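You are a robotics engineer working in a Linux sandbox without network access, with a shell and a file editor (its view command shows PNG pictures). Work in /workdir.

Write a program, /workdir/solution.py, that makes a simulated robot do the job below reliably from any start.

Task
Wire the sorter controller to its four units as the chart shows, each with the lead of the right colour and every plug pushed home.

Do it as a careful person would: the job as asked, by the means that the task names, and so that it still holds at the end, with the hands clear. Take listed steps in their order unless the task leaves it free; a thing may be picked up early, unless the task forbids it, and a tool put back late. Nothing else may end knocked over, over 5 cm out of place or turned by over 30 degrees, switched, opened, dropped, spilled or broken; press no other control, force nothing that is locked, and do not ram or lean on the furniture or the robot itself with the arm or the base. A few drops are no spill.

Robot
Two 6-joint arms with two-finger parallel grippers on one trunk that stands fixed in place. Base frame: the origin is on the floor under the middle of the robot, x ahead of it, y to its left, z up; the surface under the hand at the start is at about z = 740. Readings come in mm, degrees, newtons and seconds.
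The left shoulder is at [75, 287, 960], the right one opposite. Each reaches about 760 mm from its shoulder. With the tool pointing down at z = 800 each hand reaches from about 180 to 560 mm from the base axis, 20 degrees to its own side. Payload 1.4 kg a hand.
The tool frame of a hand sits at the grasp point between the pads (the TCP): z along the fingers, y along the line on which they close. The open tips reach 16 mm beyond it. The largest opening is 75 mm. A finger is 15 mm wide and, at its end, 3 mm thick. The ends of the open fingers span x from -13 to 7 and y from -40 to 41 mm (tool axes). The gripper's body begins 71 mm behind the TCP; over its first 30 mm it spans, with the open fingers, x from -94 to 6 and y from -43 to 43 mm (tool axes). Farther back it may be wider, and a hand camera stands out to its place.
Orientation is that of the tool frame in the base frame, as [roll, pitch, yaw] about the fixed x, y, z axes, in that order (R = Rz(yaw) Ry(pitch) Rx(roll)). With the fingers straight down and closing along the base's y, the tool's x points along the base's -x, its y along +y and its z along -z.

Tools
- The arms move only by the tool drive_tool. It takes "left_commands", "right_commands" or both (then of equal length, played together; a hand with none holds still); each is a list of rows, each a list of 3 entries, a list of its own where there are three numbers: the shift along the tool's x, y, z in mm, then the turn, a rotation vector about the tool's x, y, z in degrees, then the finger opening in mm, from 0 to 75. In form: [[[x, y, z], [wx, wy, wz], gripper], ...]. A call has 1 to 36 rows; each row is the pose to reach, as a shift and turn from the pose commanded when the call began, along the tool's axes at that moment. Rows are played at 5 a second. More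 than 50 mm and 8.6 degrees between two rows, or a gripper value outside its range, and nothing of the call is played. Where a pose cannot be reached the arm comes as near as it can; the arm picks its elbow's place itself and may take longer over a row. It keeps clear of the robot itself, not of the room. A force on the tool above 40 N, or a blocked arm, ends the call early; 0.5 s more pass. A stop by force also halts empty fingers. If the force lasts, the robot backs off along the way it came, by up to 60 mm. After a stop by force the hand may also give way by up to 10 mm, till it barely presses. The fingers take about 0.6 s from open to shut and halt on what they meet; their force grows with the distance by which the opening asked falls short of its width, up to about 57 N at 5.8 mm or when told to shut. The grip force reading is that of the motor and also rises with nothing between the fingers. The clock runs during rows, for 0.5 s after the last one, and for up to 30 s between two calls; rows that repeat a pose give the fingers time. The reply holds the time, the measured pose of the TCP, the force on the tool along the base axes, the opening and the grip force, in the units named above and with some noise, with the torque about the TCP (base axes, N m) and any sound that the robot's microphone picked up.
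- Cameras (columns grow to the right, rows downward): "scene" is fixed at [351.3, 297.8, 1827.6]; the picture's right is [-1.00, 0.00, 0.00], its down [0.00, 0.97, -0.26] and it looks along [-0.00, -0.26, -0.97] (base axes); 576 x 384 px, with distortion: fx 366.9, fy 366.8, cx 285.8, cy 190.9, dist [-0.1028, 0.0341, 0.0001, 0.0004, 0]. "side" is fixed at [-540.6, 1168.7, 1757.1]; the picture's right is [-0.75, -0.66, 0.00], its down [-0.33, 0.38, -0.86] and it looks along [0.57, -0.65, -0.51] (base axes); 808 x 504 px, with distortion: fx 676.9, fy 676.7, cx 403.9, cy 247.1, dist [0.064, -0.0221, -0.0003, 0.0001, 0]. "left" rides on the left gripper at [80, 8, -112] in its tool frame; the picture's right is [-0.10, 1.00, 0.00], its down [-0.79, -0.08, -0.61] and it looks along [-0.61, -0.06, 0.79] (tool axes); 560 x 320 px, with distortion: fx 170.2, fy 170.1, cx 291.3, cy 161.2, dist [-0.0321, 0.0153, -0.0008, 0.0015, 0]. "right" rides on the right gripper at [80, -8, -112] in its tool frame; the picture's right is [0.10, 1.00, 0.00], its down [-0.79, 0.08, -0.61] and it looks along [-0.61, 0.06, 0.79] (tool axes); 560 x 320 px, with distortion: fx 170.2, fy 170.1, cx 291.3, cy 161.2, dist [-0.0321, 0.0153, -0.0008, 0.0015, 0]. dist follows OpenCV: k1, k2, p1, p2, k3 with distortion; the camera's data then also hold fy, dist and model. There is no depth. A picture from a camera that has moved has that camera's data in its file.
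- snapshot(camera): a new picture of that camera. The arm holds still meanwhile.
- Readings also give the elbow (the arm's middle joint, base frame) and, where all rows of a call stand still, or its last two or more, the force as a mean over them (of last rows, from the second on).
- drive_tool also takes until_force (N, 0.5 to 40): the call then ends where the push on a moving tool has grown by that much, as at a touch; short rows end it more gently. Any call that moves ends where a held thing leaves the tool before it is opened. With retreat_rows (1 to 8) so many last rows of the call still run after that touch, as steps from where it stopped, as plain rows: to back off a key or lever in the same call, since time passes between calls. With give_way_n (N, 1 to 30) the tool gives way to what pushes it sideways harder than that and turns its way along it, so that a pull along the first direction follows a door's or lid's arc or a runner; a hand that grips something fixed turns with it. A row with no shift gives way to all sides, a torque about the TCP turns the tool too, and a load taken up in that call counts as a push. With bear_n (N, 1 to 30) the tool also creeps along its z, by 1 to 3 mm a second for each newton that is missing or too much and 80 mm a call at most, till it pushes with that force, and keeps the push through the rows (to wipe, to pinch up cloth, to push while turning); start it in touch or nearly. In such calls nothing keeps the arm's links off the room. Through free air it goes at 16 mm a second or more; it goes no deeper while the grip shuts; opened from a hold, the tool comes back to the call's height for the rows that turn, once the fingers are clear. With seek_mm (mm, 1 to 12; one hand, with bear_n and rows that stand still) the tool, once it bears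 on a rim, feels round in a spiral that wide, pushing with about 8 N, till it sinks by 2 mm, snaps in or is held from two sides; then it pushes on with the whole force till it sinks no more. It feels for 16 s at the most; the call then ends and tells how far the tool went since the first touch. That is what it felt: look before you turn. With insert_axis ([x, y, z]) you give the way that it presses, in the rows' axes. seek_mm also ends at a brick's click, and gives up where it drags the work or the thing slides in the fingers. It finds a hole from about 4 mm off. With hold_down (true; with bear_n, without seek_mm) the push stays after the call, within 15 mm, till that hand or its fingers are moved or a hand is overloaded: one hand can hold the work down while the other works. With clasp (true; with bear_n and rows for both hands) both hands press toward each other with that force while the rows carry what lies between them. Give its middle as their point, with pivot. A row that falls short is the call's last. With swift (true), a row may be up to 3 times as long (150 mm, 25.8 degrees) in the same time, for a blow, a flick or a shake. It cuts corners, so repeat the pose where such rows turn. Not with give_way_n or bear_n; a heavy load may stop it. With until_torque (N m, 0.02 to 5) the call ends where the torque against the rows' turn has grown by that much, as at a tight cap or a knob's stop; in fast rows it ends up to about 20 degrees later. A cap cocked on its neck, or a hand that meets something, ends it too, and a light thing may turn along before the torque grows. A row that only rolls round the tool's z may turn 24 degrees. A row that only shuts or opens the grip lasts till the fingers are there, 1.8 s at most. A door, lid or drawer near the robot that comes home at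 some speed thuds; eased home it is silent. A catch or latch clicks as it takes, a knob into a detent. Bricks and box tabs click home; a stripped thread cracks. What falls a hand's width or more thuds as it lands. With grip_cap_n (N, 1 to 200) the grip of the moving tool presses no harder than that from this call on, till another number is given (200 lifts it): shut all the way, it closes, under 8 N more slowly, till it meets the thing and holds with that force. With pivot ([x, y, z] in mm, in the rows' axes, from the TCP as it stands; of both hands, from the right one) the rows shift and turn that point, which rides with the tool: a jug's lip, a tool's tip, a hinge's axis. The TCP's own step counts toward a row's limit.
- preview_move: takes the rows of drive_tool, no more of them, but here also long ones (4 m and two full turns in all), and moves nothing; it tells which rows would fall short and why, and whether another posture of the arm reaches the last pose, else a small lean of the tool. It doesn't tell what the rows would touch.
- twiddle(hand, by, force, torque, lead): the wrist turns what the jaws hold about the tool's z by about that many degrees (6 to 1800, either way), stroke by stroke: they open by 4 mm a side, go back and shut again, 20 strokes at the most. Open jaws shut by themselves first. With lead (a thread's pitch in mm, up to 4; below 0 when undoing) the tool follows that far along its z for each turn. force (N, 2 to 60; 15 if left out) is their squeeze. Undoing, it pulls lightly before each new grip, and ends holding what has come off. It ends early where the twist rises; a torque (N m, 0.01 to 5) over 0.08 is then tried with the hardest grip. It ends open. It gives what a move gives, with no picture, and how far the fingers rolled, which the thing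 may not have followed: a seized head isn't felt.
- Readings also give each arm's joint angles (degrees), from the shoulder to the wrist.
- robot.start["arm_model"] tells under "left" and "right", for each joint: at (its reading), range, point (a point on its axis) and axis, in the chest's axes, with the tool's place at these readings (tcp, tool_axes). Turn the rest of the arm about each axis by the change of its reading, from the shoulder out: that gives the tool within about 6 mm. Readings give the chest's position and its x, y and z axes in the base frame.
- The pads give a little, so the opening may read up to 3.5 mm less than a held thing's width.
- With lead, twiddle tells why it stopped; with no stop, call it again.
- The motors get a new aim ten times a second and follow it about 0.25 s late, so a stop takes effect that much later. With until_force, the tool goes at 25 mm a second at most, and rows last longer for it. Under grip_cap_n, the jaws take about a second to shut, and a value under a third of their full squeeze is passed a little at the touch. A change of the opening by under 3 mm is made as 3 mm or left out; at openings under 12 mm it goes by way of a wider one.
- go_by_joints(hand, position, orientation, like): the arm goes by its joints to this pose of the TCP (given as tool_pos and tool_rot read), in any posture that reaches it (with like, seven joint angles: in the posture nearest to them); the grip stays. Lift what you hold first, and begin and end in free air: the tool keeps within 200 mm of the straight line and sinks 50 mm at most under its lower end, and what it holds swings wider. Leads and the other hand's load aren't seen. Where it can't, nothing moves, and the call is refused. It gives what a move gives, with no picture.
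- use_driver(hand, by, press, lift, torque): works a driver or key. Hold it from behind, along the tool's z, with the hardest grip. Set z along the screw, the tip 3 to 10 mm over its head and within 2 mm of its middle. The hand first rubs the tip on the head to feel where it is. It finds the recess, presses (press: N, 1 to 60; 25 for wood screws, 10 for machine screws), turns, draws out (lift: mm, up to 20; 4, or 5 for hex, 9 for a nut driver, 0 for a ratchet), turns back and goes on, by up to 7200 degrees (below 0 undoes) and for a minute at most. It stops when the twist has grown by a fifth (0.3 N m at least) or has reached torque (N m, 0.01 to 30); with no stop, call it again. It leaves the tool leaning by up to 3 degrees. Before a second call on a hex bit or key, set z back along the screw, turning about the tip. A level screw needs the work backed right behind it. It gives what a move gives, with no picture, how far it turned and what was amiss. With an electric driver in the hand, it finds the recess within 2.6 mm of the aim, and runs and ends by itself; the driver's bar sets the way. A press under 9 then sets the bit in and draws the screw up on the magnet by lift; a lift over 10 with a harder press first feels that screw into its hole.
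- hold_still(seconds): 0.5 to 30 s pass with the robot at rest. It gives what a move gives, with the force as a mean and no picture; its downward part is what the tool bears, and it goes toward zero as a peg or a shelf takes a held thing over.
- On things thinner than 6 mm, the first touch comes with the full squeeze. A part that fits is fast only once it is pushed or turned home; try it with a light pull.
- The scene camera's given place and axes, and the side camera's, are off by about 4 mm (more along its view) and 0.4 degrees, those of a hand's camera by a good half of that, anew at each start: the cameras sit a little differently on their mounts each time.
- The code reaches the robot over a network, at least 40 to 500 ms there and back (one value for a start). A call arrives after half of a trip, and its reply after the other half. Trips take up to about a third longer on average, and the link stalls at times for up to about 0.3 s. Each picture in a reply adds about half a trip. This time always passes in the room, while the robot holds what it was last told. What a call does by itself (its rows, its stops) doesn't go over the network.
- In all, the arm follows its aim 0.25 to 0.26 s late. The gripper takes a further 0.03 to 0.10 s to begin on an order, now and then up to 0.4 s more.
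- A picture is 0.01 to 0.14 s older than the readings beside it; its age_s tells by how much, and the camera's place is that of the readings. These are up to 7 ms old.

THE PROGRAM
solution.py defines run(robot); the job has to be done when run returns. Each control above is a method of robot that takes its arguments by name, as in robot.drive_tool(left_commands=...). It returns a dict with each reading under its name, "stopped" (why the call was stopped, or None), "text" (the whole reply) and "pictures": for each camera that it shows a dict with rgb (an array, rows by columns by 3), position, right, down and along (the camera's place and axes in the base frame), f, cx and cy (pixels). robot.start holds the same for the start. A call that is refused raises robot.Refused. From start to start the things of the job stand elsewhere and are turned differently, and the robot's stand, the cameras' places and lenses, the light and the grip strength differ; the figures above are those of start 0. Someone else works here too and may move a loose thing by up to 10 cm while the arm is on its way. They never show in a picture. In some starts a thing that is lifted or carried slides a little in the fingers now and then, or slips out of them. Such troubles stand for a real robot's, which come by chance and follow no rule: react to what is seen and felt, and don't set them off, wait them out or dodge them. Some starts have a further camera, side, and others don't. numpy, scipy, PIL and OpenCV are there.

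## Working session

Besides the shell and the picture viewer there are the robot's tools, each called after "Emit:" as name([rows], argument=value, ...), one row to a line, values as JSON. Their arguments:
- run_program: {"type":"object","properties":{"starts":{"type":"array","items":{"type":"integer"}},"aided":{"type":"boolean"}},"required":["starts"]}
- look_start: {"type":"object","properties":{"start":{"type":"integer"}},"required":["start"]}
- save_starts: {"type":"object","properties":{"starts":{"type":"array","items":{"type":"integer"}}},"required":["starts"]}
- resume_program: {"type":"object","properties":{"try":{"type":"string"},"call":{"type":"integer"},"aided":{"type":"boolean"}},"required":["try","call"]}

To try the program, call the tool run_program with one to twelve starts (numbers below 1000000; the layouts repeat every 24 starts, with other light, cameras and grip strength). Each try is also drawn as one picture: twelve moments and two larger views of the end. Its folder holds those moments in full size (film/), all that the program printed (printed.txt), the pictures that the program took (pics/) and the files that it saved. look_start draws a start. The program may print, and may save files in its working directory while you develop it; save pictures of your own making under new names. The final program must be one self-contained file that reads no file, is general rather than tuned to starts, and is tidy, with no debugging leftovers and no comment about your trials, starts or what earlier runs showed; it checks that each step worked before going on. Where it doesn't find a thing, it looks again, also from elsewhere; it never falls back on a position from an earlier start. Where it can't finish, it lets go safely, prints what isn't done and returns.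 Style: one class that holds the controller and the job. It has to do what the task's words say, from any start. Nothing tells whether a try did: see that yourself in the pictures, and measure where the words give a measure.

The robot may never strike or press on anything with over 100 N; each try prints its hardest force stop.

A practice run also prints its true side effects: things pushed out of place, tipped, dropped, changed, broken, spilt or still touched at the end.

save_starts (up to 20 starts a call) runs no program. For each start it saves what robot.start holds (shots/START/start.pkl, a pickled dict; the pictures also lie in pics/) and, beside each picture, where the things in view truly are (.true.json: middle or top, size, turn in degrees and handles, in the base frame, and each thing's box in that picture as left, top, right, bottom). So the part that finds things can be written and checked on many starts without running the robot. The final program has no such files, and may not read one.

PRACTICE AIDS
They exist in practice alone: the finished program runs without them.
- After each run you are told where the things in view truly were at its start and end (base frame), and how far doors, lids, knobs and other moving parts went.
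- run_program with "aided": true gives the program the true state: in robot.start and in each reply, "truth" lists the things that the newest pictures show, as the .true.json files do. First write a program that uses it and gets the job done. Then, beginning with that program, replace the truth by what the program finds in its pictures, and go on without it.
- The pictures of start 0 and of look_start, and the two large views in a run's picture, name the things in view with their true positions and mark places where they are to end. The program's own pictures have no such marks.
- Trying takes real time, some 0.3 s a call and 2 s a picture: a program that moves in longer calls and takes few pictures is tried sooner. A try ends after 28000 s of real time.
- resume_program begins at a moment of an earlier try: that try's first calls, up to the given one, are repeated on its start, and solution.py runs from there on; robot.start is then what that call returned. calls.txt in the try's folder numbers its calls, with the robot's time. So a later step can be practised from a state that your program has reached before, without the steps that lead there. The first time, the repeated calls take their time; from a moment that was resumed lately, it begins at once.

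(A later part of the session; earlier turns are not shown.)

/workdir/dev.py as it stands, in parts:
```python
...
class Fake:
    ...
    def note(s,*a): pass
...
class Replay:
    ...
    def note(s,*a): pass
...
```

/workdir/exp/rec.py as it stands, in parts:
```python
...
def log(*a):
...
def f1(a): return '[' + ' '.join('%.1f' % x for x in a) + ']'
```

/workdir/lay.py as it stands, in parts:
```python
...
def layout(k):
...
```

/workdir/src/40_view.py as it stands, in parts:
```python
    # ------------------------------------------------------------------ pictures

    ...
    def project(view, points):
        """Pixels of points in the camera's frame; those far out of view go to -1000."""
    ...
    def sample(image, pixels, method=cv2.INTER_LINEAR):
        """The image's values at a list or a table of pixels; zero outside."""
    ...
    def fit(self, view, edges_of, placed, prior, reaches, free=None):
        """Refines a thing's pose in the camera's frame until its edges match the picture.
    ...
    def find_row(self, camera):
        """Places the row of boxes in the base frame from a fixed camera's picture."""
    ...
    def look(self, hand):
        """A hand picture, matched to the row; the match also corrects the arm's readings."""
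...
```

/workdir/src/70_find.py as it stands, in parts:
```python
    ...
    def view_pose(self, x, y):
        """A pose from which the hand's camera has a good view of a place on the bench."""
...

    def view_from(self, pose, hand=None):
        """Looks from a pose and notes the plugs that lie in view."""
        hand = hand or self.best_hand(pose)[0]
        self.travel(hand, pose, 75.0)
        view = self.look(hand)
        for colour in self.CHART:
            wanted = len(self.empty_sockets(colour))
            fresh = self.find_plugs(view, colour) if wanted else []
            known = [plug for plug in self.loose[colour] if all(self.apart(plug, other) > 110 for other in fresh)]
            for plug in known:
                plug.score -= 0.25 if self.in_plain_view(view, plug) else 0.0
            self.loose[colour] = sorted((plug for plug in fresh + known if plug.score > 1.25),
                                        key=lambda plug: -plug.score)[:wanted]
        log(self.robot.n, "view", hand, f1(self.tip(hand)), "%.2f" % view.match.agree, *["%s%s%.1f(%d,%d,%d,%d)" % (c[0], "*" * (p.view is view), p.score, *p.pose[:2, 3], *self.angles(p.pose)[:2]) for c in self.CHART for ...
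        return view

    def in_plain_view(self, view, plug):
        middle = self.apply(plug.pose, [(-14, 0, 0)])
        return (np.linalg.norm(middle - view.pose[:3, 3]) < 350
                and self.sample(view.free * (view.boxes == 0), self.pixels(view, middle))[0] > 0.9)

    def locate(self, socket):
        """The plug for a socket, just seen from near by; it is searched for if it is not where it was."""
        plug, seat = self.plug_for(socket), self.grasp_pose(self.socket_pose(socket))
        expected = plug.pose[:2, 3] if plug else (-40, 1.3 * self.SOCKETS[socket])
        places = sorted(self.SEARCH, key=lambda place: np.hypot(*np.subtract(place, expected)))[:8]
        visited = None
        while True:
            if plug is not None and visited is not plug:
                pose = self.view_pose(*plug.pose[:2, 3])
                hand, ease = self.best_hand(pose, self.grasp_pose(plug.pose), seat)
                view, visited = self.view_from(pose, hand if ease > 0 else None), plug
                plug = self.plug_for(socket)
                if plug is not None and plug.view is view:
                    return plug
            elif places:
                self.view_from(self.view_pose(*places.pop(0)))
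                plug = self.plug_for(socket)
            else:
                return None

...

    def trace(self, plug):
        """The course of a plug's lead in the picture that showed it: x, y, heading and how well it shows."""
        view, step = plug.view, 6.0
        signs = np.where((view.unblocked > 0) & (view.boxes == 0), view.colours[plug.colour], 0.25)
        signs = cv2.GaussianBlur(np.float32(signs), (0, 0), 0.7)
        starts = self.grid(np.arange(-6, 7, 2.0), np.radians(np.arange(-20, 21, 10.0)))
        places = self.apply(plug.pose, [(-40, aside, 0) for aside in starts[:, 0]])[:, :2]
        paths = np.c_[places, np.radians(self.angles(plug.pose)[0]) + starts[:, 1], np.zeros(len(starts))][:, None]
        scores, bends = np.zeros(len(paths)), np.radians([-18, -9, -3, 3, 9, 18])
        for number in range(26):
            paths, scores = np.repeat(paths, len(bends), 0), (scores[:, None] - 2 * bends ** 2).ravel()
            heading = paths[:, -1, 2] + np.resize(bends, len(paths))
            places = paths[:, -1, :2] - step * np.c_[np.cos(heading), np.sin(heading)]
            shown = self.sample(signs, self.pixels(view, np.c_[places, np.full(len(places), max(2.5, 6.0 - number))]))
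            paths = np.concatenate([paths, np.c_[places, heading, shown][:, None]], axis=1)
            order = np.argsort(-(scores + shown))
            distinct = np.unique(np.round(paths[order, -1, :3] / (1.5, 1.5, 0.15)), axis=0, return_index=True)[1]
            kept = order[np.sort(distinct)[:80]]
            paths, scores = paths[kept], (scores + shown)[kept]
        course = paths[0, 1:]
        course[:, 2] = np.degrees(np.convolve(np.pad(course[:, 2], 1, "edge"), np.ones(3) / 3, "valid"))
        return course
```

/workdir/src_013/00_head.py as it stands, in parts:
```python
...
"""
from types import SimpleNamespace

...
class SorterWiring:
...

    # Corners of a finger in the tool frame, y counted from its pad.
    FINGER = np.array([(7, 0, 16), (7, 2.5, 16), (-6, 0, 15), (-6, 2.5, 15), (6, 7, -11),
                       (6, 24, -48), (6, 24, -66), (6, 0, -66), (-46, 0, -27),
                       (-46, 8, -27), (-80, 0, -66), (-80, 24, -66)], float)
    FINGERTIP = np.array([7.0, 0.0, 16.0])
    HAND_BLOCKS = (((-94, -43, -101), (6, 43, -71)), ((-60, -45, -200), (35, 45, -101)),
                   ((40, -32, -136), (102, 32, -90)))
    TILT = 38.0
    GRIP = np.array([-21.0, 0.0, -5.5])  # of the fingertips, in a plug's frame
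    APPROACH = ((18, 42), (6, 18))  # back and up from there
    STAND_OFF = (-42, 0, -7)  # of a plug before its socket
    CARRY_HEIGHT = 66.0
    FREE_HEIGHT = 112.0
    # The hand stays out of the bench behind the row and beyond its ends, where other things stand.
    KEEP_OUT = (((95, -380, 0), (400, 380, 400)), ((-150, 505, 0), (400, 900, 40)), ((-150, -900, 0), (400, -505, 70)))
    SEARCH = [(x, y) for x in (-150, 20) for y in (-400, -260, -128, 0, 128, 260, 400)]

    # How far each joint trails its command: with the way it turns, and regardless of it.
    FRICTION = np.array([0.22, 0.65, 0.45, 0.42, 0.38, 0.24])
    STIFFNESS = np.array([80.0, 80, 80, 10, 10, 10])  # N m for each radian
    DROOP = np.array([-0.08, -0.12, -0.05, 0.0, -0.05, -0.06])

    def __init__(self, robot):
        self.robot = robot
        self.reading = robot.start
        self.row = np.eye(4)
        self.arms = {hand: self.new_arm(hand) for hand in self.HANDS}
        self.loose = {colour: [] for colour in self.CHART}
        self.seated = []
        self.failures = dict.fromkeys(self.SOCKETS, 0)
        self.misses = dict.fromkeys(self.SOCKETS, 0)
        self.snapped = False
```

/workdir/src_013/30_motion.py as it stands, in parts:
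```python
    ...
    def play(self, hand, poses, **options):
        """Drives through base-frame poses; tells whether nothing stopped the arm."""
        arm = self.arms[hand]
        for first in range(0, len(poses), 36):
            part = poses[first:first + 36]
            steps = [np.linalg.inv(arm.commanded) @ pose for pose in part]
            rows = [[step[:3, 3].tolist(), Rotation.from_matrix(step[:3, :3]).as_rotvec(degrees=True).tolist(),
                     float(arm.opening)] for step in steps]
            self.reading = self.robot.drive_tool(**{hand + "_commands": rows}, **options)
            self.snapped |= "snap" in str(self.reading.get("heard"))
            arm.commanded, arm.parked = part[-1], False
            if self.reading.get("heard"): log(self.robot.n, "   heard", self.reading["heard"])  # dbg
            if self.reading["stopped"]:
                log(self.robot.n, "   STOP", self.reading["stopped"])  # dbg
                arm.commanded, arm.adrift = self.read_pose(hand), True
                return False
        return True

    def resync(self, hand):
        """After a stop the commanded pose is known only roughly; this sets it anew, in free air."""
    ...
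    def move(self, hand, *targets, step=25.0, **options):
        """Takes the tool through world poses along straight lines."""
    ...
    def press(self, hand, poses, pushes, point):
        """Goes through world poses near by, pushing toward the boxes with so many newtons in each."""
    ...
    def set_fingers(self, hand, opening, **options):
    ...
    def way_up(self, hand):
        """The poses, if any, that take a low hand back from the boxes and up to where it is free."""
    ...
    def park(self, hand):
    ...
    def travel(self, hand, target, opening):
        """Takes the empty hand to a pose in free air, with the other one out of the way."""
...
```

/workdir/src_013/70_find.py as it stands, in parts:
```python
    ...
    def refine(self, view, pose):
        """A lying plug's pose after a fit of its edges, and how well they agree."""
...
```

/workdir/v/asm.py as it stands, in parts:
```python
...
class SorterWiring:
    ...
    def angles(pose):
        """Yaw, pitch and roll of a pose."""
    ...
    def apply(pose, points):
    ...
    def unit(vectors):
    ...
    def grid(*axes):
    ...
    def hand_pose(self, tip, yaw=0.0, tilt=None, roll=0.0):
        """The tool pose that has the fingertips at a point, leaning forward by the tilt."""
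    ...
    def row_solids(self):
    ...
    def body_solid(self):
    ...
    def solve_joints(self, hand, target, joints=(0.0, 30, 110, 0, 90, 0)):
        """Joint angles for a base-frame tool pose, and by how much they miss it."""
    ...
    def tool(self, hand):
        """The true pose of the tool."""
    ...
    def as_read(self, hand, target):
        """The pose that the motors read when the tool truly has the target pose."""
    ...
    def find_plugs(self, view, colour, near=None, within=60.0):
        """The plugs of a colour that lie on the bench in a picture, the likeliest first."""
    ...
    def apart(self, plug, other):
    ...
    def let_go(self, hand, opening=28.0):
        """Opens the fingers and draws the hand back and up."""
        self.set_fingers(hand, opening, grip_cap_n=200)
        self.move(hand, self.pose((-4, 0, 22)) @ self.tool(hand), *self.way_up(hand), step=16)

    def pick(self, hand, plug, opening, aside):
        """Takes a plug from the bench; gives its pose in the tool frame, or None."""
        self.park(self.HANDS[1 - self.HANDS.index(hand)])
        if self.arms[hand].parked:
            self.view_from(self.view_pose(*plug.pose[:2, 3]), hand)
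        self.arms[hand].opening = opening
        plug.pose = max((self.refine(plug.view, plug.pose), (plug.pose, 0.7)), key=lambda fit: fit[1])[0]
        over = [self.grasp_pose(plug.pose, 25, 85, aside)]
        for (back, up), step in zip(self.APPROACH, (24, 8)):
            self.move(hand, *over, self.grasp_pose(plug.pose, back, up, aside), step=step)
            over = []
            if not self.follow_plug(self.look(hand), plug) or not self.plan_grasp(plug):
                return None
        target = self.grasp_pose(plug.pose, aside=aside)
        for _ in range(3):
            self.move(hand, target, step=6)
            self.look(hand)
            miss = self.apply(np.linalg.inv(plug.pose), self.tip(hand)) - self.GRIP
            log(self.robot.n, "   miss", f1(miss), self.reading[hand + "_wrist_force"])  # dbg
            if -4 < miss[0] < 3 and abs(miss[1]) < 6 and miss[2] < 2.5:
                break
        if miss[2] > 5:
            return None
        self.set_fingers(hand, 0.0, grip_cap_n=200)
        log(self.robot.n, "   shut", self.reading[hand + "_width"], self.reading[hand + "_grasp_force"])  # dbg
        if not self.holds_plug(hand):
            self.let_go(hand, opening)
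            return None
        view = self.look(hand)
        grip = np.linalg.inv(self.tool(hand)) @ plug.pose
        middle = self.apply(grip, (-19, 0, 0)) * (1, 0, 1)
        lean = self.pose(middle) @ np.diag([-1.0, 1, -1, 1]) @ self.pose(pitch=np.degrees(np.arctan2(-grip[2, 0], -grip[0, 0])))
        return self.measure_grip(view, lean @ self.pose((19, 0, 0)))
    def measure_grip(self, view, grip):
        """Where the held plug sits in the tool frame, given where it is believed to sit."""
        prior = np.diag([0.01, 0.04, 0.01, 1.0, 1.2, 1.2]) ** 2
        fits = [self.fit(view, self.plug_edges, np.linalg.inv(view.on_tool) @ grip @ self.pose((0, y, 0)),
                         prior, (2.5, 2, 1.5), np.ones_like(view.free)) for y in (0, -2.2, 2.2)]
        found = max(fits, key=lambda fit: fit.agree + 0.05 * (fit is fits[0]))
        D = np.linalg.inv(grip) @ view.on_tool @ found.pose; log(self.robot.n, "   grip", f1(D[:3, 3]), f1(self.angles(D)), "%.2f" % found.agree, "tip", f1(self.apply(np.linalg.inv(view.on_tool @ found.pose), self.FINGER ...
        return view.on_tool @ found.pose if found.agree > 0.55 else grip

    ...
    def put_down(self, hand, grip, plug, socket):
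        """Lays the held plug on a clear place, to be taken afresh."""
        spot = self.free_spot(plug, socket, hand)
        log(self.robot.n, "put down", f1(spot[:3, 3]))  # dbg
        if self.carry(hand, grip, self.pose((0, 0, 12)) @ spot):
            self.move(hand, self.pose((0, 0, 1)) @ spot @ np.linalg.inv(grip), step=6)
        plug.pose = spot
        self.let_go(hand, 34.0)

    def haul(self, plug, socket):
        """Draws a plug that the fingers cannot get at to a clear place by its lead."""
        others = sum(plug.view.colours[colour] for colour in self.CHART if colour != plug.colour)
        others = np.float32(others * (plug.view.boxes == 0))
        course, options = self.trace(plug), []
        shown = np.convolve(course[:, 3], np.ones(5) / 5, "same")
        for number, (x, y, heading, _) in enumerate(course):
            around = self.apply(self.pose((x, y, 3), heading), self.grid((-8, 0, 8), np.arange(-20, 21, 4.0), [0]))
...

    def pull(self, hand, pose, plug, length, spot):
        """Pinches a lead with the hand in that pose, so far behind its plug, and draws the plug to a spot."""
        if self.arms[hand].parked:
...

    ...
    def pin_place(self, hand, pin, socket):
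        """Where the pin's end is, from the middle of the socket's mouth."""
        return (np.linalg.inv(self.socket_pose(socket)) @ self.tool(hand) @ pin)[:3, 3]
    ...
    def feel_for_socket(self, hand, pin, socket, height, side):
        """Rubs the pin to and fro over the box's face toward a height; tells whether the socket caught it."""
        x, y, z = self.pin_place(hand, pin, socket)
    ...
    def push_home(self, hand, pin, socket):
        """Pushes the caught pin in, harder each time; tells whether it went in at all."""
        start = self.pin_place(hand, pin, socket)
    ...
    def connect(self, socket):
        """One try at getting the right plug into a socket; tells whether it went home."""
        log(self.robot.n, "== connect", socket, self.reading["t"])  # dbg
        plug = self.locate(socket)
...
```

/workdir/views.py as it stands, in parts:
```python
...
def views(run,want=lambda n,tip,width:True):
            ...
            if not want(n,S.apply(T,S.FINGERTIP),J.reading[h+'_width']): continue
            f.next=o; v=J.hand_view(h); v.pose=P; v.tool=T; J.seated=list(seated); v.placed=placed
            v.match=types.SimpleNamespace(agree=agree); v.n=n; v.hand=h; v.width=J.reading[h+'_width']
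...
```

View /workdir/v/a.png

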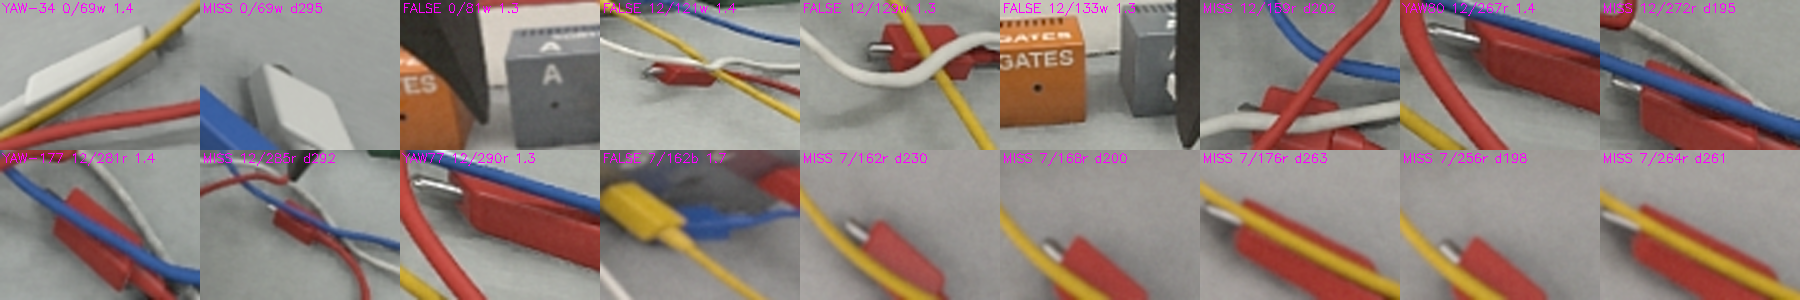

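```bash
cd /workdir; python3 - <<'E'
p='src/00_head.py'; s=open(p).read()
a=s.index('    TILT = 38.0'); b=s.index('    # How far each joint trails')
s=s[:a]+'''    TILT = 38.0
    GRIP = np.array([-23.0, 0.0, -6.5])  # of the fingertips, in a plug's frame
    APPROACH = ((25, 95), (18, 42), (6, 18))  # back and up from there
    # Tilts of the hand and slants of its approach; the later ones reach nearer to the robot.
    STANCES = ((38, 1), (38, 0), (31, 0), (22, 0), (12, 0), (3, 0))
    STAND_OFF = (-42, 0, -7)  # of a plug before its socket
    CARRY_HEIGHT = 72.0
    FREE_HEIGHT = 112.0
    ROBOT_FRONT = (162.0, 905.0)  # x and top of the robot's own frame, in the base frame
    # The hand stays out of the bench behind the row and beyond its ends, where other things stand.
    KEEP_OUT = (((95, -380, 0), (400, 380, 400)), ((-150, 505, 0), (400, 900, 40)),
                ((-150, -900, 0), (400, -505, 70)))
    SEARCH = [(x, y) for x in (-150, 20) for y in (-400, -260, -128, 0, 128, 260, 400)]
    HOME = 1.6  # a plug that stands out farther than this is pushed again
    MOST_FAILURES = 7
    MOST_STEPS = 45

'''+s[b:]
a=s.index('        self.seated = []')
s=s[:a]+'''        self.seated = {}  # how far the plug in each filled socket stands out
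        self.failures = Counter()
        self.misses = Counter()
        self.shifts = Counter()
        self.heard = set()

'''
s=s.replace('from types import','from collections import Counter\nfrom types import')
open(p,'w').write(s)

p='src/30_motion.py'; s=open(p).read()
s=s.replace('''            self.snapped |= "snap" in str(self.reading.get("heard"))
''','''            self.heard |= {sound for sound in ("snap", "pop") if sound in str(self.reading.get("heard"))}
''')
s=s.replace('''            if self.reading["stopped"]:
                log(self.robot.n, "   STOP", self.reading["stopped"])  # dbg
''','''            if self.reading["stopped"] or "out of reach" in self.reading["text"]:
                log(self.robot.n, "   STOP", self.reading["stopped"] or "out of reach")  # dbg
''')
open(p,'w').write(s)
E
cat > src/60_plan.py <<'E'
    # ------------------------------------------------------------------ room and reach

    def socket_pose(self, socket, x=0.0, y=0.0, z=0.0):
        return self.pose((x, self.SOCKETS[socket] + y, self.SOCKET_Z + z))

    def hand_points(self, opening):
        """Points on the fingers, the gripper's body and the camera, in the tool frame."""
        shares = np.linspace(0, 0.5, 5)[:, None, None, None]
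        finger = (self.FINGER[:, None] * shares + self.FINGER * (1 - shares)).reshape(-1, 3) + (0, opening / 2, 0)
        blocks = [self.grid(*np.linspace(low, high, 7).T) for low, high in self.HAND_BLOCKS]
        return np.vstack([finger, finger * (1, -1, 1), *blocks])

    @staticmethod
    def distance(points, solids):
        """How near the points come to any of the solids; below zero if inside."""
        return min(np.maximum(low - points, points - high).max(1).min() for low, high in solids)

    def clearance(self, pose, opening):
        """How far the hand keeps from the boxes, the seated plugs and the other things on the bench."""
        seated = [((-50, self.SOCKETS[socket] - 8, 30), (0, self.SOCKETS[socket] + 8, 45)) for socket in self.seated]
        return self.distance(self.apply(pose, self.hand_points(opening)), [*self.row_solids(), *seated, *self.KEEP_OUT])

    def neighbours(self, plug):
        return [other for plugs in self.loose.values() for other in plugs if other is not plug]

    def elbow_room(self, pose, opening, plug):
        """How far the hand keeps from the loose plugs but this one."""
        points = self.apply(pose, self.hand_points(opening))
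        solids = [self.body_solid(), ((-42, -4, -7), (12, 4, 4))]
        return min([50.0] + [self.distance(self.apply(np.linalg.inv(other.pose), points), solids)
                             for other in self.neighbours(plug)])

    def ease(self, hand, pose):
        """How easily a hand takes a pose; below zero if it is out of reach."""
        aim, limits = self.as_read(hand, pose), self.arms[hand].limits
        joints, miss = self.solve_joints(hand, aim)
        if miss > 1 or np.minimum(joints - limits[:, 0], limits[:, 1] - joints).min() < 5:
            return -50.0
        points = self.apply(aim, self.hand_points(0))
        margin = np.maximum(points[:, 0] - self.ROBOT_FRONT[0], points[:, 2] - self.ROBOT_FRONT[1]).min()
        return min(joints[2] - 35, 3 * (168 - joints[2]), 100.0 if margin > 0 else margin)

    def best_hand(self, *poses):
        """The hand that takes all the poses most easily, and how easily; the one at work is preferred."""
        eases = {hand: min(self.ease(hand, pose) for pose in poses) for hand in self.HANDS}
        hand = max(eases, key=lambda hand: eases[hand] + 12 * (eases[hand] > 12 and not self.arms[hand].parked))
        return hand, eases[hand]

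    def seat_pose(self, socket):
        """The tool's pose with a plug pushed home."""
        return self.hand_pose(self.apply(self.socket_pose(socket), self.GRIP))

    def grasp_pose(self, pose, grasp, back=0.0, up=0.0):
        """The tool's pose at the grip on a plug in that pose, or so far back and up from it."""
        yaw, pitch, _ = self.angles(pose)
        x, y, z = self.apply(pose, self.GRIP)
        tip = self.apply(self.pose((x, y, max(z, 0.5)), yaw), (-back * grasp.slant, grasp.aside, up))
        return self.hand_pose(tip, yaw, grasp.tilt + np.clip(pitch, -10, self.TILT + 5 - grasp.tilt))

    def grasp_path(self, pose, grasp):
        return [self.grasp_pose(pose, grasp, back, up) for back, up in (*self.APPROACH, (0, 0))]

    def plan_grasp(self, plug, socket):
        """The hand, its stance and its opening for a plug, or None if the fingers cannot get at it."""
        for tilt, slant in self.STANCES:
            grasp = SimpleNamespace(tilt=tilt, slant=slant, aside=0)
            ends = self.grasp_path(plug.pose, grasp)[::3]
            for poses in ([*ends, self.seat_pose(socket)], ends):
                grasp.hand, ease = self.best_hand(*poses)
                if ease >= 0 and self.ease(grasp.hand, self.grasp_path(plug.pose, grasp)[1]) >= 0:
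                    return grasp if self.fit_fingers(plug, grasp) else None
        return None

    def fit_fingers(self, plug, grasp):
        """Sets a grasp's opening and sideways shift to suit the room round a plug; tells whether any does."""
        options = []
        for opening, grasp.aside in ((34, 0), (30, 0), (30, 2), (30, -2), (26, 0), (26, 2), (26, -2)):
            path = self.grasp_path(plug.pose, grasp)[1:]
            if min(self.clearance(pose, opening) for pose in path) > 4:
                room = min(self.elbow_room(path[-1], opening, plug), opening / 2 - 8 - abs(grasp.aside))
                options.append((room, opening, grasp.aside))
        room, grasp.opening, grasp.aside = max(options, default=(0, 26, 0))
        return room > 1.5

    def suits(self, hand, grip, socket):
        """Whether the hand can push a plug home as it holds it."""
        pose = self.socket_pose(socket) @ np.linalg.inv(grip)
        low = self.apply(pose, self.hand_points(15))[:, 2].min()
        log(self.robot.n, "   suits", f1((self.clearance(pose, 15), low, self.ease(hand, pose))))  # dbg
        return self.holds_plug(hand) and self.clearance(pose, 15) > 2 and low > 20 and self.ease(hand, pose) > -5

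    # ------------------------------------------------------------------ order of work

    def colour_of(self, socket):
        return next(colour for colour, sockets in self.CHART.items() if socket in sockets)

    def empty_sockets(self, colour):
        return [socket for socket in self.CHART[colour] if socket not in self.seated]

    def plug_for(self, socket):
        """The loose plug that belongs in a socket, as it was last seen, or None."""
        colour = self.colour_of(socket)
        plugs, (inner, outer) = self.loose[colour], self.CHART[colour]
        side = np.sign(self.SOCKETS[outer])
        plugs = sorted(plugs, key=lambda plug: side * plug.pose[1, 3])
        if len(plugs) == 1 and len(self.empty_sockets(colour)) == 2:
            return plugs[0] if (side * plugs[0].pose[1, 3] > 215) == (socket == outer) else None
        return plugs[0 if socket == inner else -1] if plugs else None

    def lane_gap(self, socket, pose):
        """How far the grip on a plug in that pose is from the lead that hangs from a socket."""
        x, y, _ = self.apply(pose, self.GRIP)
        return np.hypot(min(x + 85, 0), y - self.SOCKETS[socket])

    def covers(self, socket, pose):
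        """From 0 to 1, how much the lead from a socket would be in the way of a plug in that pose."""
        return np.clip((50 - self.lane_gap(socket, pose)) / 15, 0, 1)

    def crossed(self, view, plug):
        """The share of a plug's body that other leads lie across."""
        top = self.apply(plug.pose, self.grid(np.arange(-26, 5, 2.0), (-5, 0, 5), [8]))
        return self.sample(view.others[plug.colour], self.pixels(view, top)).mean()

    def free_spot(self, plug, socket, hand):
        """A clear place near the boxes for a plug, from which a hand can take it to its socket."""
        def cost(spot):
            x, y = spot[:2, 3]
            crowd = sum(max(0, 55 - np.hypot((x - other.pose[0, 3]) / 2, y - other.pose[1, 3]))
                        for other in self.neighbours(plug))
            lanes = sum(self.covers(other, spot) for other in self.SOCKETS if other != socket)
            return 6 * crowd + 200 * lanes - x + 0.2 * abs(y - self.SOCKETS[socket]) + 0.4 * abs(y - plug.pose[1, 3])

        spots = sorted((self.pose((x, y, 7)) for x, y in self.grid((-45, -65, -85), np.arange(-430, 431, 5.0))), key=cost)
        for spot in spots[:60]:
            pose = self.hand_pose(self.apply(spot, self.GRIP))
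            if self.ease(hand, pose) > 0 and self.best_hand(pose, self.seat_pose(socket))[1] > 0:
                return spot
        return spots[0]

    def cost(self, socket):
        """What speaks against filling a socket next.

        Plugs that are wedged in or near the bench's edge come first, then the units' ends, which
        drag no other plug along; no lead is hung over a loose plug if that can be helped.
        """
        plug, cost = self.plug_for(socket), 2.0 * self.failures[socket]
        if plug is None:
            return cost - 8
        cost += 1.5 * (socket == self.CHART[plug.colour][0]) + 5 * self.crossed(plug.view, plug)
        cost += 3 * sum(self.covers(socket, other.pose) for other in self.neighbours(plug))
        cost -= np.interp(plug.pose[0, 3], (-185, -140, -90), (4, 0.8, 0)) + 7 * self.wedged(plug)
        return cost + 0.4 * self.arms[self.HANDS[int(self.SOCKETS[socket] < 0)]].parked

    def wedged(self, plug):
        """Whether the boxes leave the fingers no room at a plug."""
        pose = self.grasp_pose(plug.pose, SimpleNamespace(tilt=self.TILT, slant=1, aside=0))
        return self.distance(self.apply(pose, self.hand_points(26)), [*self.row_solids(), *self.KEEP_OUT]) < 3

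    def open_sockets(self):
        return [socket for socket in self.SOCKETS
                if socket not in self.seated and self.failures[socket] < self.MOST_FAILURES]

    def next_step(self):
        """The socket whose plug is next, and whether that goes in or only out of another lead's way."""
        socket = min(self.open_sockets(), key=self.cost)
        plug = self.plug_for(socket)
        for other in self.open_sockets() if plug is not None and not self.wedged(plug) else ():
            in_lane = self.plug_for(other)
            if in_lane not in (None, plug) and self.covers(socket, in_lane.pose) > 0.5 and self.shifts[other] < 3:
                return other, False
        return socket, True

E
python3 - <<'E'
p='/workdir/src/60_plan.py'; s=open(p).read()
s=s.replace('''            in_lane = self.plug_for(other)
            if in_lane not in (None, plug) and self.covers(socket, in_lane.pose) > 0.5 and self.shifts[other] < 3:
''','''            in_lane = self.plug_for(other) if other != socket else None
            if in_lane is not None and self.covers(socket, in_lane.pose) > 0.5 and self.shifts[other] < 3:
''')
open(p,'w').write(s)
p='/workdir/src/70_find.py'; s=open(p).read()
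a=s.index('    def view_from'); b=s.index('    def trace')
s=s[:a]+'''    def view_from(self, pose, hand=None):
        """Looks from a pose and notes the plugs that lie in view."""
        hand = hand or self.best_hand(pose)[0]
        self.travel(hand, pose, 75.0)
        view = self.look(hand)
        if view.placed:
            self.note_loose(view)
        log(self.robot.n, "view", hand, f1(self.tip(hand)), "%.2f" % view.match.agree, *["%s%s%.1f(%d,%d,%d,%d)" % (c[0], "*" * (p.view is view), p.score, *p.pose[:2, 3], *self.angles(p.pose)[:2]) for c in self.CHART for p in self.loose[c]])  # dbg
        return view

    def note_loose(self, view):
        """Brings the list of loose plugs up to date; what a far view shows counts for less."""
        for colour, known in self.loose.items():
            wanted, fresh = len(self.empty_sockets(colour)), []
            for plug in self.find_plugs(view, colour) if wanted else ():
                if self.in_plain_view(view, plug.pose):
                    fresh.append(plug)
                elif all(self.apart(plug, other) > 35 for other in known):
                    plug.score -= 0.2
                    fresh.append(plug)
            for plug in known:
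                plug.score -= 0.3 * self.in_plain_view(view, plug.pose)
            plugs = []
            for plug in sorted(fresh + known, key=lambda plug: -plug.score - 0.3 * (plug.view is view)):
                if plug.score > 1.2 and all(self.apart(plug, other) > (24 if plug.view is other.view else 110)
                                            for other in plugs):
                    plugs.append(plug)
            self.loose[colour] = plugs[:wanted]

    def in_plain_view(self, view, pose):
        """Whether a plug in that pose would show whole, near and away from the picture's rim."""
        ends = self.apply(pose, [(5, 0, 5), (-14, 0, 5), (-45, 0, 5)])
        seen = self.apply(np.linalg.inv(view.pose), ends[1])
        return bool(np.linalg.norm(seen) < 350 and self.unit(seen)[2] > 0.68
                    and self.sample(view.free, self.pixels(view, ends)).min() > 0.9)

    def locate(self, socket):
        """The plug for a socket, just seen from near by; it is searched for if it is not where it was."""
        plug = self.plug_for(socket)
        expected = plug.pose[:2, 3] if plug else (-40, np.clip(1.6 * self.SOCKETS[socket], -400, 400))
        places = sorted(self.SEARCH, key=lambda place: np.hypot(*np.subtract(place, expected)))[:10]
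        visited = None
        for _ in range(16):
            if plug is not None and plug is not visited:
                pose, grasp = self.view_pose(*plug.pose[:2, 3]), self.plan_grasp(plug, socket)
                hand = grasp.hand if grasp and self.ease(grasp.hand, pose) > 0 else None
                view, visited = self.view_from(pose, hand), plug
                plug = self.plug_for(socket)
                if plug is not None and plug.view is view and (self.apart(plug, visited) < 60 or not places):
                    return plug
            elif places:
                self.view_from(self.view_pose(*places.pop(0)))
                plug = self.plug_for(socket)
        return None

    def follow_plug(self, view, plug):
        """Updates a plug's pose from a close picture; tells whether it still seems to lie there."""
        seen = [other for other in self.find_plugs(view, plug.colour, plug.pose[:2, 3], 45) if other.score > 1.4]
        fits = [self.refine(view, other) for other in [plug] + seen[:1]]
        pose, agree = max(fits, key=lambda fit: fit[1])
        log(self.robot.n, "   follow", "%.2f" % view.match.agree, *[f1(p[:3, 3]) + f1(self.angles(p)) + "%.2f" % a for p, a in fits], *["%.2f" % o.score for o in seen])  # dbg
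        if agree > 0.68:
            plug.pose = pose
        elif seen and self.apart(seen[0], plug) > 6:
            plug.pose = seen[0].pose
        return bool(seen) or agree > (0.3 if plug.colour == "white" else 0.55)

    def inspect(self, y):
        """Looks down on the sockets round that place and notes how far their plugs stand out."""
        pose = self.hand_pose((-50, y, self.FREE_HEIGHT), 0, 22)
        hand = self.best_hand(pose)[0]
        self.travel(hand, pose, 75.0)
        view = self.look(hand)
        if not view.placed:
            return
        for socket in [socket for socket in self.seated if abs(self.SOCKETS[socket] - y) < 100]:
            pose, agree, share = self.measure_seat(view, socket)
            log(self.robot.n, "   seat", socket, "%.1f %.2f %.2f row %.2f" % (-pose[0, 3], agree, share, view.match.agree))  # dbg
            if agree > 0.55 and share > 0.25:
                self.seated[socket] = -pose[0, 3]
            elif share < 0.25:
                del self.seated[socket]
        self.note_loose(view)

    def measure_seat(self, view, socket):
        """The pose of a socket's plug, how well its edges agree, and how much of its colour shows."""
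        prior = np.diag([0.005, 0.015, 0.03, 2, 0.5, 0.3]) ** 2
        fits = [self.fit(view, self.plug_edges, np.linalg.inv(view.pose) @ self.socket_pose(socket, -gap), prior, (2, 1.5))
                for gap in (0, 3, 6, 9)]
        found = max(fits, key=lambda fit: fit.agree + 0.03 * (fit is fits[0]))
        top = self.project(view, self.apply(found.pose, self.grid((-22, -14, -6), (-4, 0, 4), [7])))
        return view.pose @ found.pose, found.agree, self.sample(view.colours[self.colour_of(socket)], top).mean()

'''+s[b:]
open(p,'w').write(s)
E
cat > src/80_job.py <<'E'
    # ------------------------------------------------------------------ handling plugs

    def holds_plug(self, hand):
        return 11.0 < self.reading[hand + "_width"] < 17.5

    def let_go(self, hand, opening=28.0):
        """Opens the fingers and draws the hand back and up."""
        self.set_fingers(hand, opening, grip_cap_n=200)
        x = self.tip(hand)[0]
        self.move(hand, self.pose((-4 if x > -120 else 4, 0, 22)) @ self.tool(hand), *self.way_up(hand), step=16)

    def hover(self, hand, pose, opening):
        """Takes the empty hand to a pose in free air; one that was parked gets its bearings there."""
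        was_parked = self.arms[hand].parked
        self.travel(hand, pose, opening)
        if was_parked:
            self.look(hand)

    def pick(self, plug, grasp):
        """Takes a plug from the bench; gives its pose in the tool frame, or None."""
        hand = grasp.hand
        self.hover(hand, self.grasp_path(plug.pose, grasp)[0], grasp.opening)
        for station, step in ((1, 24), (2, 8)):
            self.move(hand, self.grasp_path(plug.pose, grasp)[station], step=step)
            if not self.follow_plug(self.look(hand), plug) or not self.fit_fingers(plug, grasp):
                return None
            self.arms[hand].opening = grasp.opening
        if not self.close_on(plug.pose, grasp):
            return None
        view = self.look(hand)
        grip = np.linalg.inv(self.tool(hand)) @ plug.pose
        squared = self.pose(self.apply(grip, (-19, 0, 0)) * (1, 0, 1)) @ np.diag([-1.0, 1, -1, 1])
        pitch = np.degrees(np.arctan2(-grip[2, 0], -grip[0, 0]))
        return self.measure_grip(view, squared @ self.pose(pitch=pitch) @ self.pose((19, 0, 0)), ())

    def close_on(self, pose, grasp):
        """Goes the last of the way to a plug and shuts the fingers; tells whether they hold it."""
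        hand = grasp.hand
        for _ in range(3):
            self.move(hand, self.grasp_pose(pose, grasp), step=6)
            self.look(hand)
            miss = self.apply(np.linalg.inv(pose), self.tip(hand)) - self.GRIP
            log(self.robot.n, "   miss", f1(miss), self.reading[hand + "_wrist_force"])  # dbg
            if -3.5 < miss[0] < 3.5 and abs(miss[1] - grasp.aside) < 4 and miss[2] < 2.5:
                break
        if miss[2] < 6.5:
            self.set_fingers(hand, 0.0, grip_cap_n=200)
            log(self.robot.n, "   shut", self.reading[hand + "_width"], self.reading[hand + "_grasp_force"])  # dbg
        if not self.holds_plug(hand):
            self.let_go(hand, grasp.opening)
        return self.holds_plug(hand)

    def measure_grip(self, view, grip, slips=((0, 2.5), (0, -2.5), (-12, 0), (-6, 0), (6, 0), (12, -1), (18, -2))):
        """Where the held plug sits in the tool frame; it may have slipped from its grip by a pitch and a rise."""
        def fitted(start, spread):
            found = self.fit(view, self.plug_edges, np.linalg.inv(view.on_tool) @ start, np.diag(spread) ** 2,
                             (2.5, 2, 1.5), np.ones_like(view.free))
            return view.on_tool @ found.pose, found.agree

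        def merit(fit):
            slip = np.linalg.inv(grip) @ fit[0]
            odds = 0.03 * abs(self.angles(slip)[1]) + 0.05 * abs(slip[2, 3]) + 0.5 * max(0, slip[2, 3] - 2)
            return np.log(self.cross_edges(view, fit[0]) + 0.025).sum() + fit[1] - odds

        fits = [fitted(grip @ self.pose((0, y, 0)), (0.01, 0.01, 0.01, 0.3, 1.2, 0.5)) for y in (0, -2.2, 2.2)]
        best = max(fits, key=lambda fit: fit[1] + 0.05 * (fit is fits[0]))
        grip = grip @ self.pose((0, (np.linalg.inv(grip) @ best[0])[1, 3], 0))
        fits = [fitted(grip, (0.01, 0.035, 0.01, 1.0, 0.7, 1.2))]
        fits += [fitted(grip @ self.pose((0, 0, rise), 0, pitch), (0.01, 0.06, 0.01, 0.7, 0.7, 1.2)) for pitch, rise in slips]
        found, agree = max(fits, key=lambda fit: merit(fit) + 0.25 * (fit is fits[0]))
        D = np.linalg.inv(grip) @ found; log(self.robot.n, "   grip", f1(D[:3, 3]), f1(self.angles(D)), "%.2f" % agree, "tip", f1(self.apply(np.linalg.inv(found), self.FINGERTIP)), "row %.2f" % view.match.agree); self.robot.note("grip", view.pose @ np.linalg.inv(view.on_tool) @ found)  # dbg
        return found if agree > 0.5 else grip

    def cross_edges(self, view, grip):
        """The contrast at the three edges of a held plug that tell its pitch."""
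        contrasts = []
        for x, z, across in ((-0.4, 6.6, (1, 3, 5)), (-27.6, 6.6, (4, 5, 6)), (-27.6, -6.6, (4, 5, 6))):
            edge = self.grid([x], np.sort(np.outer((-1, 1), across), None), [z])
            pixels = self.project(view, self.apply(np.linalg.inv(view.on_tool) @ grip, edge))
            normal = 0.8 * self.unit(pixels[-1] - pixels[0])[::-1] * (-1, 1)
            sides = [self.sample(view.tone, pixels + way * normal, cv2.INTER_CUBIC) for way in (1, -1)]
            contrasts.append(np.linalg.norm(np.mean(sides[0] - sides[1], axis=0)))
        return np.array(contrasts)

    def carry(self, hand, grip, place, crossed=False):
        """Takes the held plug over the others to a pose; a crossed one is first drawn out from under the lead."""
        stations = [self.tool(hand) @ grip]
        if crossed and stations[0][0, 3] > -95:
            stations.append(self.pose((0, 0, 2)) @ stations[0] @ self.pose((-32, 0, 0)))
        x, y, z = stations[-1][:3, 3]
        back = min(x - 12, -55) if x > -100 else x + 6
        height = self.CARRY_HEIGHT if abs(y - place[1, 3]) > 15 else max(place[2, 3], 30) + 5
        stations.append(self.pose((back - x, 0, max(0, 30 - z))) @ stations[-1])
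        stations.append(self.pose((0, 0, height - stations[-1][2, 3])) @ stations[-1])
        stations.append(self.pose((min(0, -65 - place[0, 3]), 0, height - place[2, 3])) @ place)
        self.move(hand, *[station @ np.linalg.inv(grip) for station in (*stations[1:], place)], step=18)
        return self.holds_plug(hand)

    def put_down(self, hand, grip, plug, socket, crossed=False):
        """Lays the held plug on a clear place, to be taken afresh."""
        tilt = np.degrees(np.arctan2(grip[2, 0], -grip[2, 2]))
        spot = self.free_spot(plug, socket, hand) @ self.pose(pitch=np.clip(tilt, 20, 42) - tilt)
        lowest = np.vstack([self.grid(*zip(*self.body_solid())), self.apply(np.linalg.inv(grip), self.FINGERTIP)])
        spot[2, 3] += 1 - self.apply(spot, lowest)[:, 2].min()
        log(self.robot.n, "put down", f1(spot[:3, 3]), round(tilt))  # dbg
        if self.carry(hand, grip, self.pose((0, 0, 14)) @ spot, crossed):
            self.look(hand)
            self.move(hand, spot @ np.linalg.inv(grip), step=6)
        self.release(hand, grip, plug)

    def release(self, hand, grip, plug):
        """Lets go, and expects the plug on the bench below the hand."""
        plug.pose = self.pose((*(self.tool(hand) @ grip)[:2, 3], 7))
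        self.let_go(hand, 30.0)

    def haul(self, plug, socket):
        """Draws a plug that the fingers cannot get at to a clear place by its lead."""
        view, course, options = plug.view, self.trace(plug), []
        shown = np.convolve(course[:, 3], np.ones(5) / 5, "same")
        for number, (x, y, heading, _) in enumerate(course):
            around = self.apply(self.pose((x, y, 3), heading), self.grid(np.arange(-12, 13, 3.0), np.arange(-20, 21, 2.0), [0]))
            crowd = self.sample(view.others[plug.colour], self.pixels(view, around)).mean()
            cost = 6 * number + 1500 * crowd + 100 * (1 - shown[number])
            if number > 2 and shown[number] > 0.35 and crowd < 0.12 and x > -205:
                options += [(cost + abs(skew) + abs(roll) - tilt, number, self.hand_pose((x, y, 0), heading + skew, tilt, roll))
                            for skew in (0, -20, 20, -35, 35) for roll in (0, -15, 15) for tilt in (25, 5)]
        for _, number, pose in sorted(options, key=lambda option: option[0])[:400]:
            above = self.pose((0, 0, 30)) @ pose
            if min(self.clearance(pose, 30), self.clearance(above, 30), self.elbow_room(pose, 30, None) + 2) > 5:
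                hand, ease = self.best_hand(pose)
                if ease > 0:
                    log(self.robot.n, "haul", hand, number, f1(course[number]), f1(self.angles(pose)))  # dbg
                    return self.pull(hand, pose, plug, 46 + 6 * number, self.free_spot(plug, socket, hand))
        log(self.robot.n, "no haul", f1(shown))  # dbg
        return False

    def pull(self, hand, pose, plug, length, spot):
        """Pinches a lead with the hand in that pose, so far behind its plug, and draws the plug to a spot."""
        self.hover(hand, self.pose((0, 0, self.FREE_HEIGHT)) @ pose, 30.0)
        for up, step in ((25, 16), (-2, 6)):
            self.move(hand, self.pose((0, 0, up)) @ pose, step=step)
            self.look(hand)
        if self.tip(hand)[2] > 0.5:
            self.move(hand, self.pose((0, 0, -4)) @ pose, step=6)
        width = self.set_fingers(hand, 0.0, grip_cap_n=20)
        log(self.robot.n, "   pinch", width, f1(self.tip(hand)))  # dbg
        pinched = 0.8 < width < 4.8
        if pinched:
            back = min(length, spot[0, 3] + 175)
            aside = np.sqrt(length ** 2 - back ** 2) * np.sign(self.tip(hand)[1] - plug.pose[1, 3])
            end = self.hand_pose((spot[0, 3] - back, spot[1, 3] + aside, 10), 0, 12)
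            self.move(hand, self.pose((-15, 0, 10)) @ pose, end, step=12)
            plug.pose = spot
        self.let_go(hand, 30.0)
        return pinched

    # ------------------------------------------------------------------ plugging in

    def pin_place(self, hand, pin, socket):
        """Where the pin's end is, from the middle of the socket's mouth."""
        return (np.linalg.inv(self.socket_pose(socket)) @ self.tool(hand) @ pin)[:3, 3]

    def press_pin(self, hand, pin, socket, places, pushes):
        poses = [self.socket_pose(socket, *place) @ np.linalg.inv(pin) for place in places]
        return self.press(hand, poses, pushes, pin[:3, 3])

    def feel_for_socket(self, hand, pin, socket, height, side):
        """Rubs the pin to and fro over the box's face toward a height; tells whether the socket caught it."""
        x, y, z = self.pin_place(hand, pin, socket)
        sweep = side * np.r_[8 * np.sin(np.arange(1, 18) * np.pi / 4), 11, 13, 13]
        heights = np.interp(np.arange(len(sweep)), (1, 14), (z, height))
        self.press_pin(hand, pin, socket, np.c_[np.full(len(sweep), x), sweep, heights], np.full(len(sweep), 2.5))
        log(self.robot.n, "   feel", height, f1((x, y, z)), f1(self.pin_place(hand, pin, socket)))  # dbg
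        return abs(self.pin_place(hand, pin, socket)[1]) < 3.8

    def push(self, hand, pin, socket, force):
        """One straight push that rises to a force and falls off again; tells whether nothing stopped it."""
        places = self.pin_place(hand, pin, socket) + np.outer((0, 1, 2, 4, 4, 4, 4, 4), (1, 0, 0))
        went_on = self.press_pin(hand, pin, socket, places, np.array([0.15, 0.45, 0.75, 1, 1, 0.65, 0.3, 0.1]) * force)
        log(self.robot.n, "   push", force, f1(self.pin_place(hand, pin, socket)), self.heard)  # dbg
        return went_on

    def push_home(self, hand, pin, socket):
        """Pushes the caught pin in, harder each time; tells whether it went in at all."""
        start = self.pin_place(hand, pin, socket)[0]
        for force in (22, 26, 30):
            went_on = self.push(hand, pin, socket, force)
            advance = self.pin_place(hand, pin, socket)[0] - start
            if "snap" in self.heard or not went_on or advance < 1.8:
                break
        return "snap" in self.heard or advance >= 1.8

    def leave_seated(self, hand, pin, socket):
        """Takes the push off a plug, lets go and looks how it sits."""
        self.press_pin(hand, pin, socket, [self.pin_place(hand, pin, socket)] * 2, (0, 0))
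        self.let_go(hand)
        self.seated[socket] = 0.0 if "snap" in self.heard else self.seated.get(socket, 5.0)
        self.inspect(self.SOCKETS[socket] + (40 if hand == "left" else -40))

    def insert(self, hand, grip, socket):
        """Brings the held plug into its socket; gives its pin's pose in the tool frame, or None."""
        for _ in range(2):
            grip[:] = self.measure_grip(self.look(hand), grip)
            pin = grip @ self.pose((self.PIN[self.colour_of(socket)], 0, 0))
            if not self.suits(hand, grip, socket):
                return None
            self.move(hand, self.socket_pose(socket, -7) @ np.linalg.inv(pin), step=7)
            trim = (self.pin_place(hand, pin, socket) - (-7, 0, 0)) * 0.6
            self.look(hand)
            self.heard.discard("snap")
            self.move(hand, self.socket_pose(socket, *(-trim + (1, 0, 0))) @ np.linalg.inv(pin), step=2.5)
            log(self.robot.n, "   trim", f1(trim))  # dbg
            for number, height in enumerate((0, 2.5, -2.5, 5, -5)):
                if self.feel_for_socket(hand, pin, socket, height, (-1) ** number) and self.push_home(hand, pin, socket):
                    return pin
                if not self.holds_plug(hand) or self.arms[hand].adrift:
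                    break
            self.draw_back(hand, grip, socket)
        return None

    def draw_back(self, hand, grip, socket):
        """Draws the held plug straight back from its socket."""
        places = (self.socket_pose(socket, self.STAND_OFF[0]), self.socket_pose(socket, *self.STAND_OFF))
        self.move(hand, *[place @ np.linalg.inv(grip) for place in places], step=7)
        if self.arms[hand].adrift:
            self.resync(hand)

    def take_seated(self, socket):
        """Grips the plug in a socket; gives the hand and the plug's pose in the tool frame, or None for that."""
        pose = self.socket_pose(socket, -max(0.0, self.seated[socket]))
        grasp = SimpleNamespace(hand=self.best_hand(self.seat_pose(socket))[0], tilt=self.TILT, slant=1, aside=0, opening=30.0)
        self.hover(grasp.hand, self.grasp_pose(pose, grasp, 25, 80), grasp.opening)
        self.move(grasp.hand, self.grasp_pose(pose, grasp, 8, 20), step=16)
        self.look(grasp.hand)
        return grasp.hand, np.linalg.inv(self.tool(grasp.hand)) @ pose if self.close_on(pose, grasp) else None

    def push_again(self, socket):
        """Pushes home a plug that stands out of its socket."""
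        log(self.robot.n, "== push again", socket, self.reading["t"])  # dbg
        self.heard.discard("snap")
        hand, grip = self.take_seated(socket)
        if grip is None:
            self.inspect(self.SOCKETS[socket])
            return
        pin = grip @ self.pose((self.PIN[self.colour_of(socket)], 0, 0))
        for force in (24, 30):
            if not self.push(hand, pin, socket, force) or "snap" in self.heard:
                break
        self.leave_seated(hand, pin, socket)

    def unplug(self, socket):
        """Takes a plug out again and lays it aside."""
        log(self.robot.n, "== unplug", socket, self.reading["t"])  # dbg
        hand, grip = self.take_seated(socket)
        if grip is not None:
            self.draw_back(hand, grip, socket)
            plug = SimpleNamespace(colour=self.colour_of(socket), pose=self.tool(hand) @ grip)
            if self.holds_plug(hand) and plug.pose[0, 3] < -20:
                self.put_down(hand, grip, plug, socket)
            else:
                self.let_go(hand)
        self.heard.discard("pop")
        self.inspect(self.SOCKETS[socket])

    # ------------------------------------------------------------------ the job

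    def handle(self, socket, plug, plug_in):
        """One try at bringing a plug into its socket, or out of the way; tells whether the job got further."""
        log(self.robot.n, "== connect" if plug_in else "== shift", socket, self.reading["t"])  # dbg
        grasp = self.plan_grasp(plug, socket)
        above = [other for other in self.seated if self.lane_gap(other, plug.pose) < (26 if grasp else 45)]
        if above:
            self.unplug(above[0])
            return False
        if grasp is None or self.misses[socket] >= 3:
            self.misses[socket] = 0
            self.haul(plug, socket)
            return False
        log(self.robot.n, "pick", vars(grasp), "%.2f" % self.crossed(plug.view, plug))  # dbg
        hand, crossed, grip = grasp.hand, self.crossed(plug.view, plug) > 0.08, self.pick(plug, grasp)
        if grip is None:
            self.misses[socket] += 1
            return False
        if not (plug_in and self.suits(hand, grip, socket)):
            self.put_down(hand, grip, plug, socket, crossed)
            return not plug_in
        arrived = self.carry(hand, grip, self.socket_pose(socket, *self.STAND_OFF), crossed)
        pin = self.insert(hand, grip, socket) if arrived else None
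        if pin is not None:
            self.loose[plug.colour] = [other for other in self.loose[plug.colour] if other is not plug]
            self.leave_seated(hand, pin, socket)
        elif self.holds_plug(hand):
            plug.pose = self.socket_pose(socket)
            self.put_down(hand, grip, plug, socket)
        else:
            self.release(hand, grip, plug)
        return socket in self.seated

    def fill_next(self):
        """Looks at the plug that is next, and handles the one that is next after that look."""
        planned = self.next_step()[0]
        socket, plug_in, plug = planned, True, self.locate(planned)
        if plug is not None:
            socket, plug_in = self.next_step()
            plug = plug if socket == planned else self.locate(socket)
        self.shifts[socket] += not plug_in
        if plug is None:
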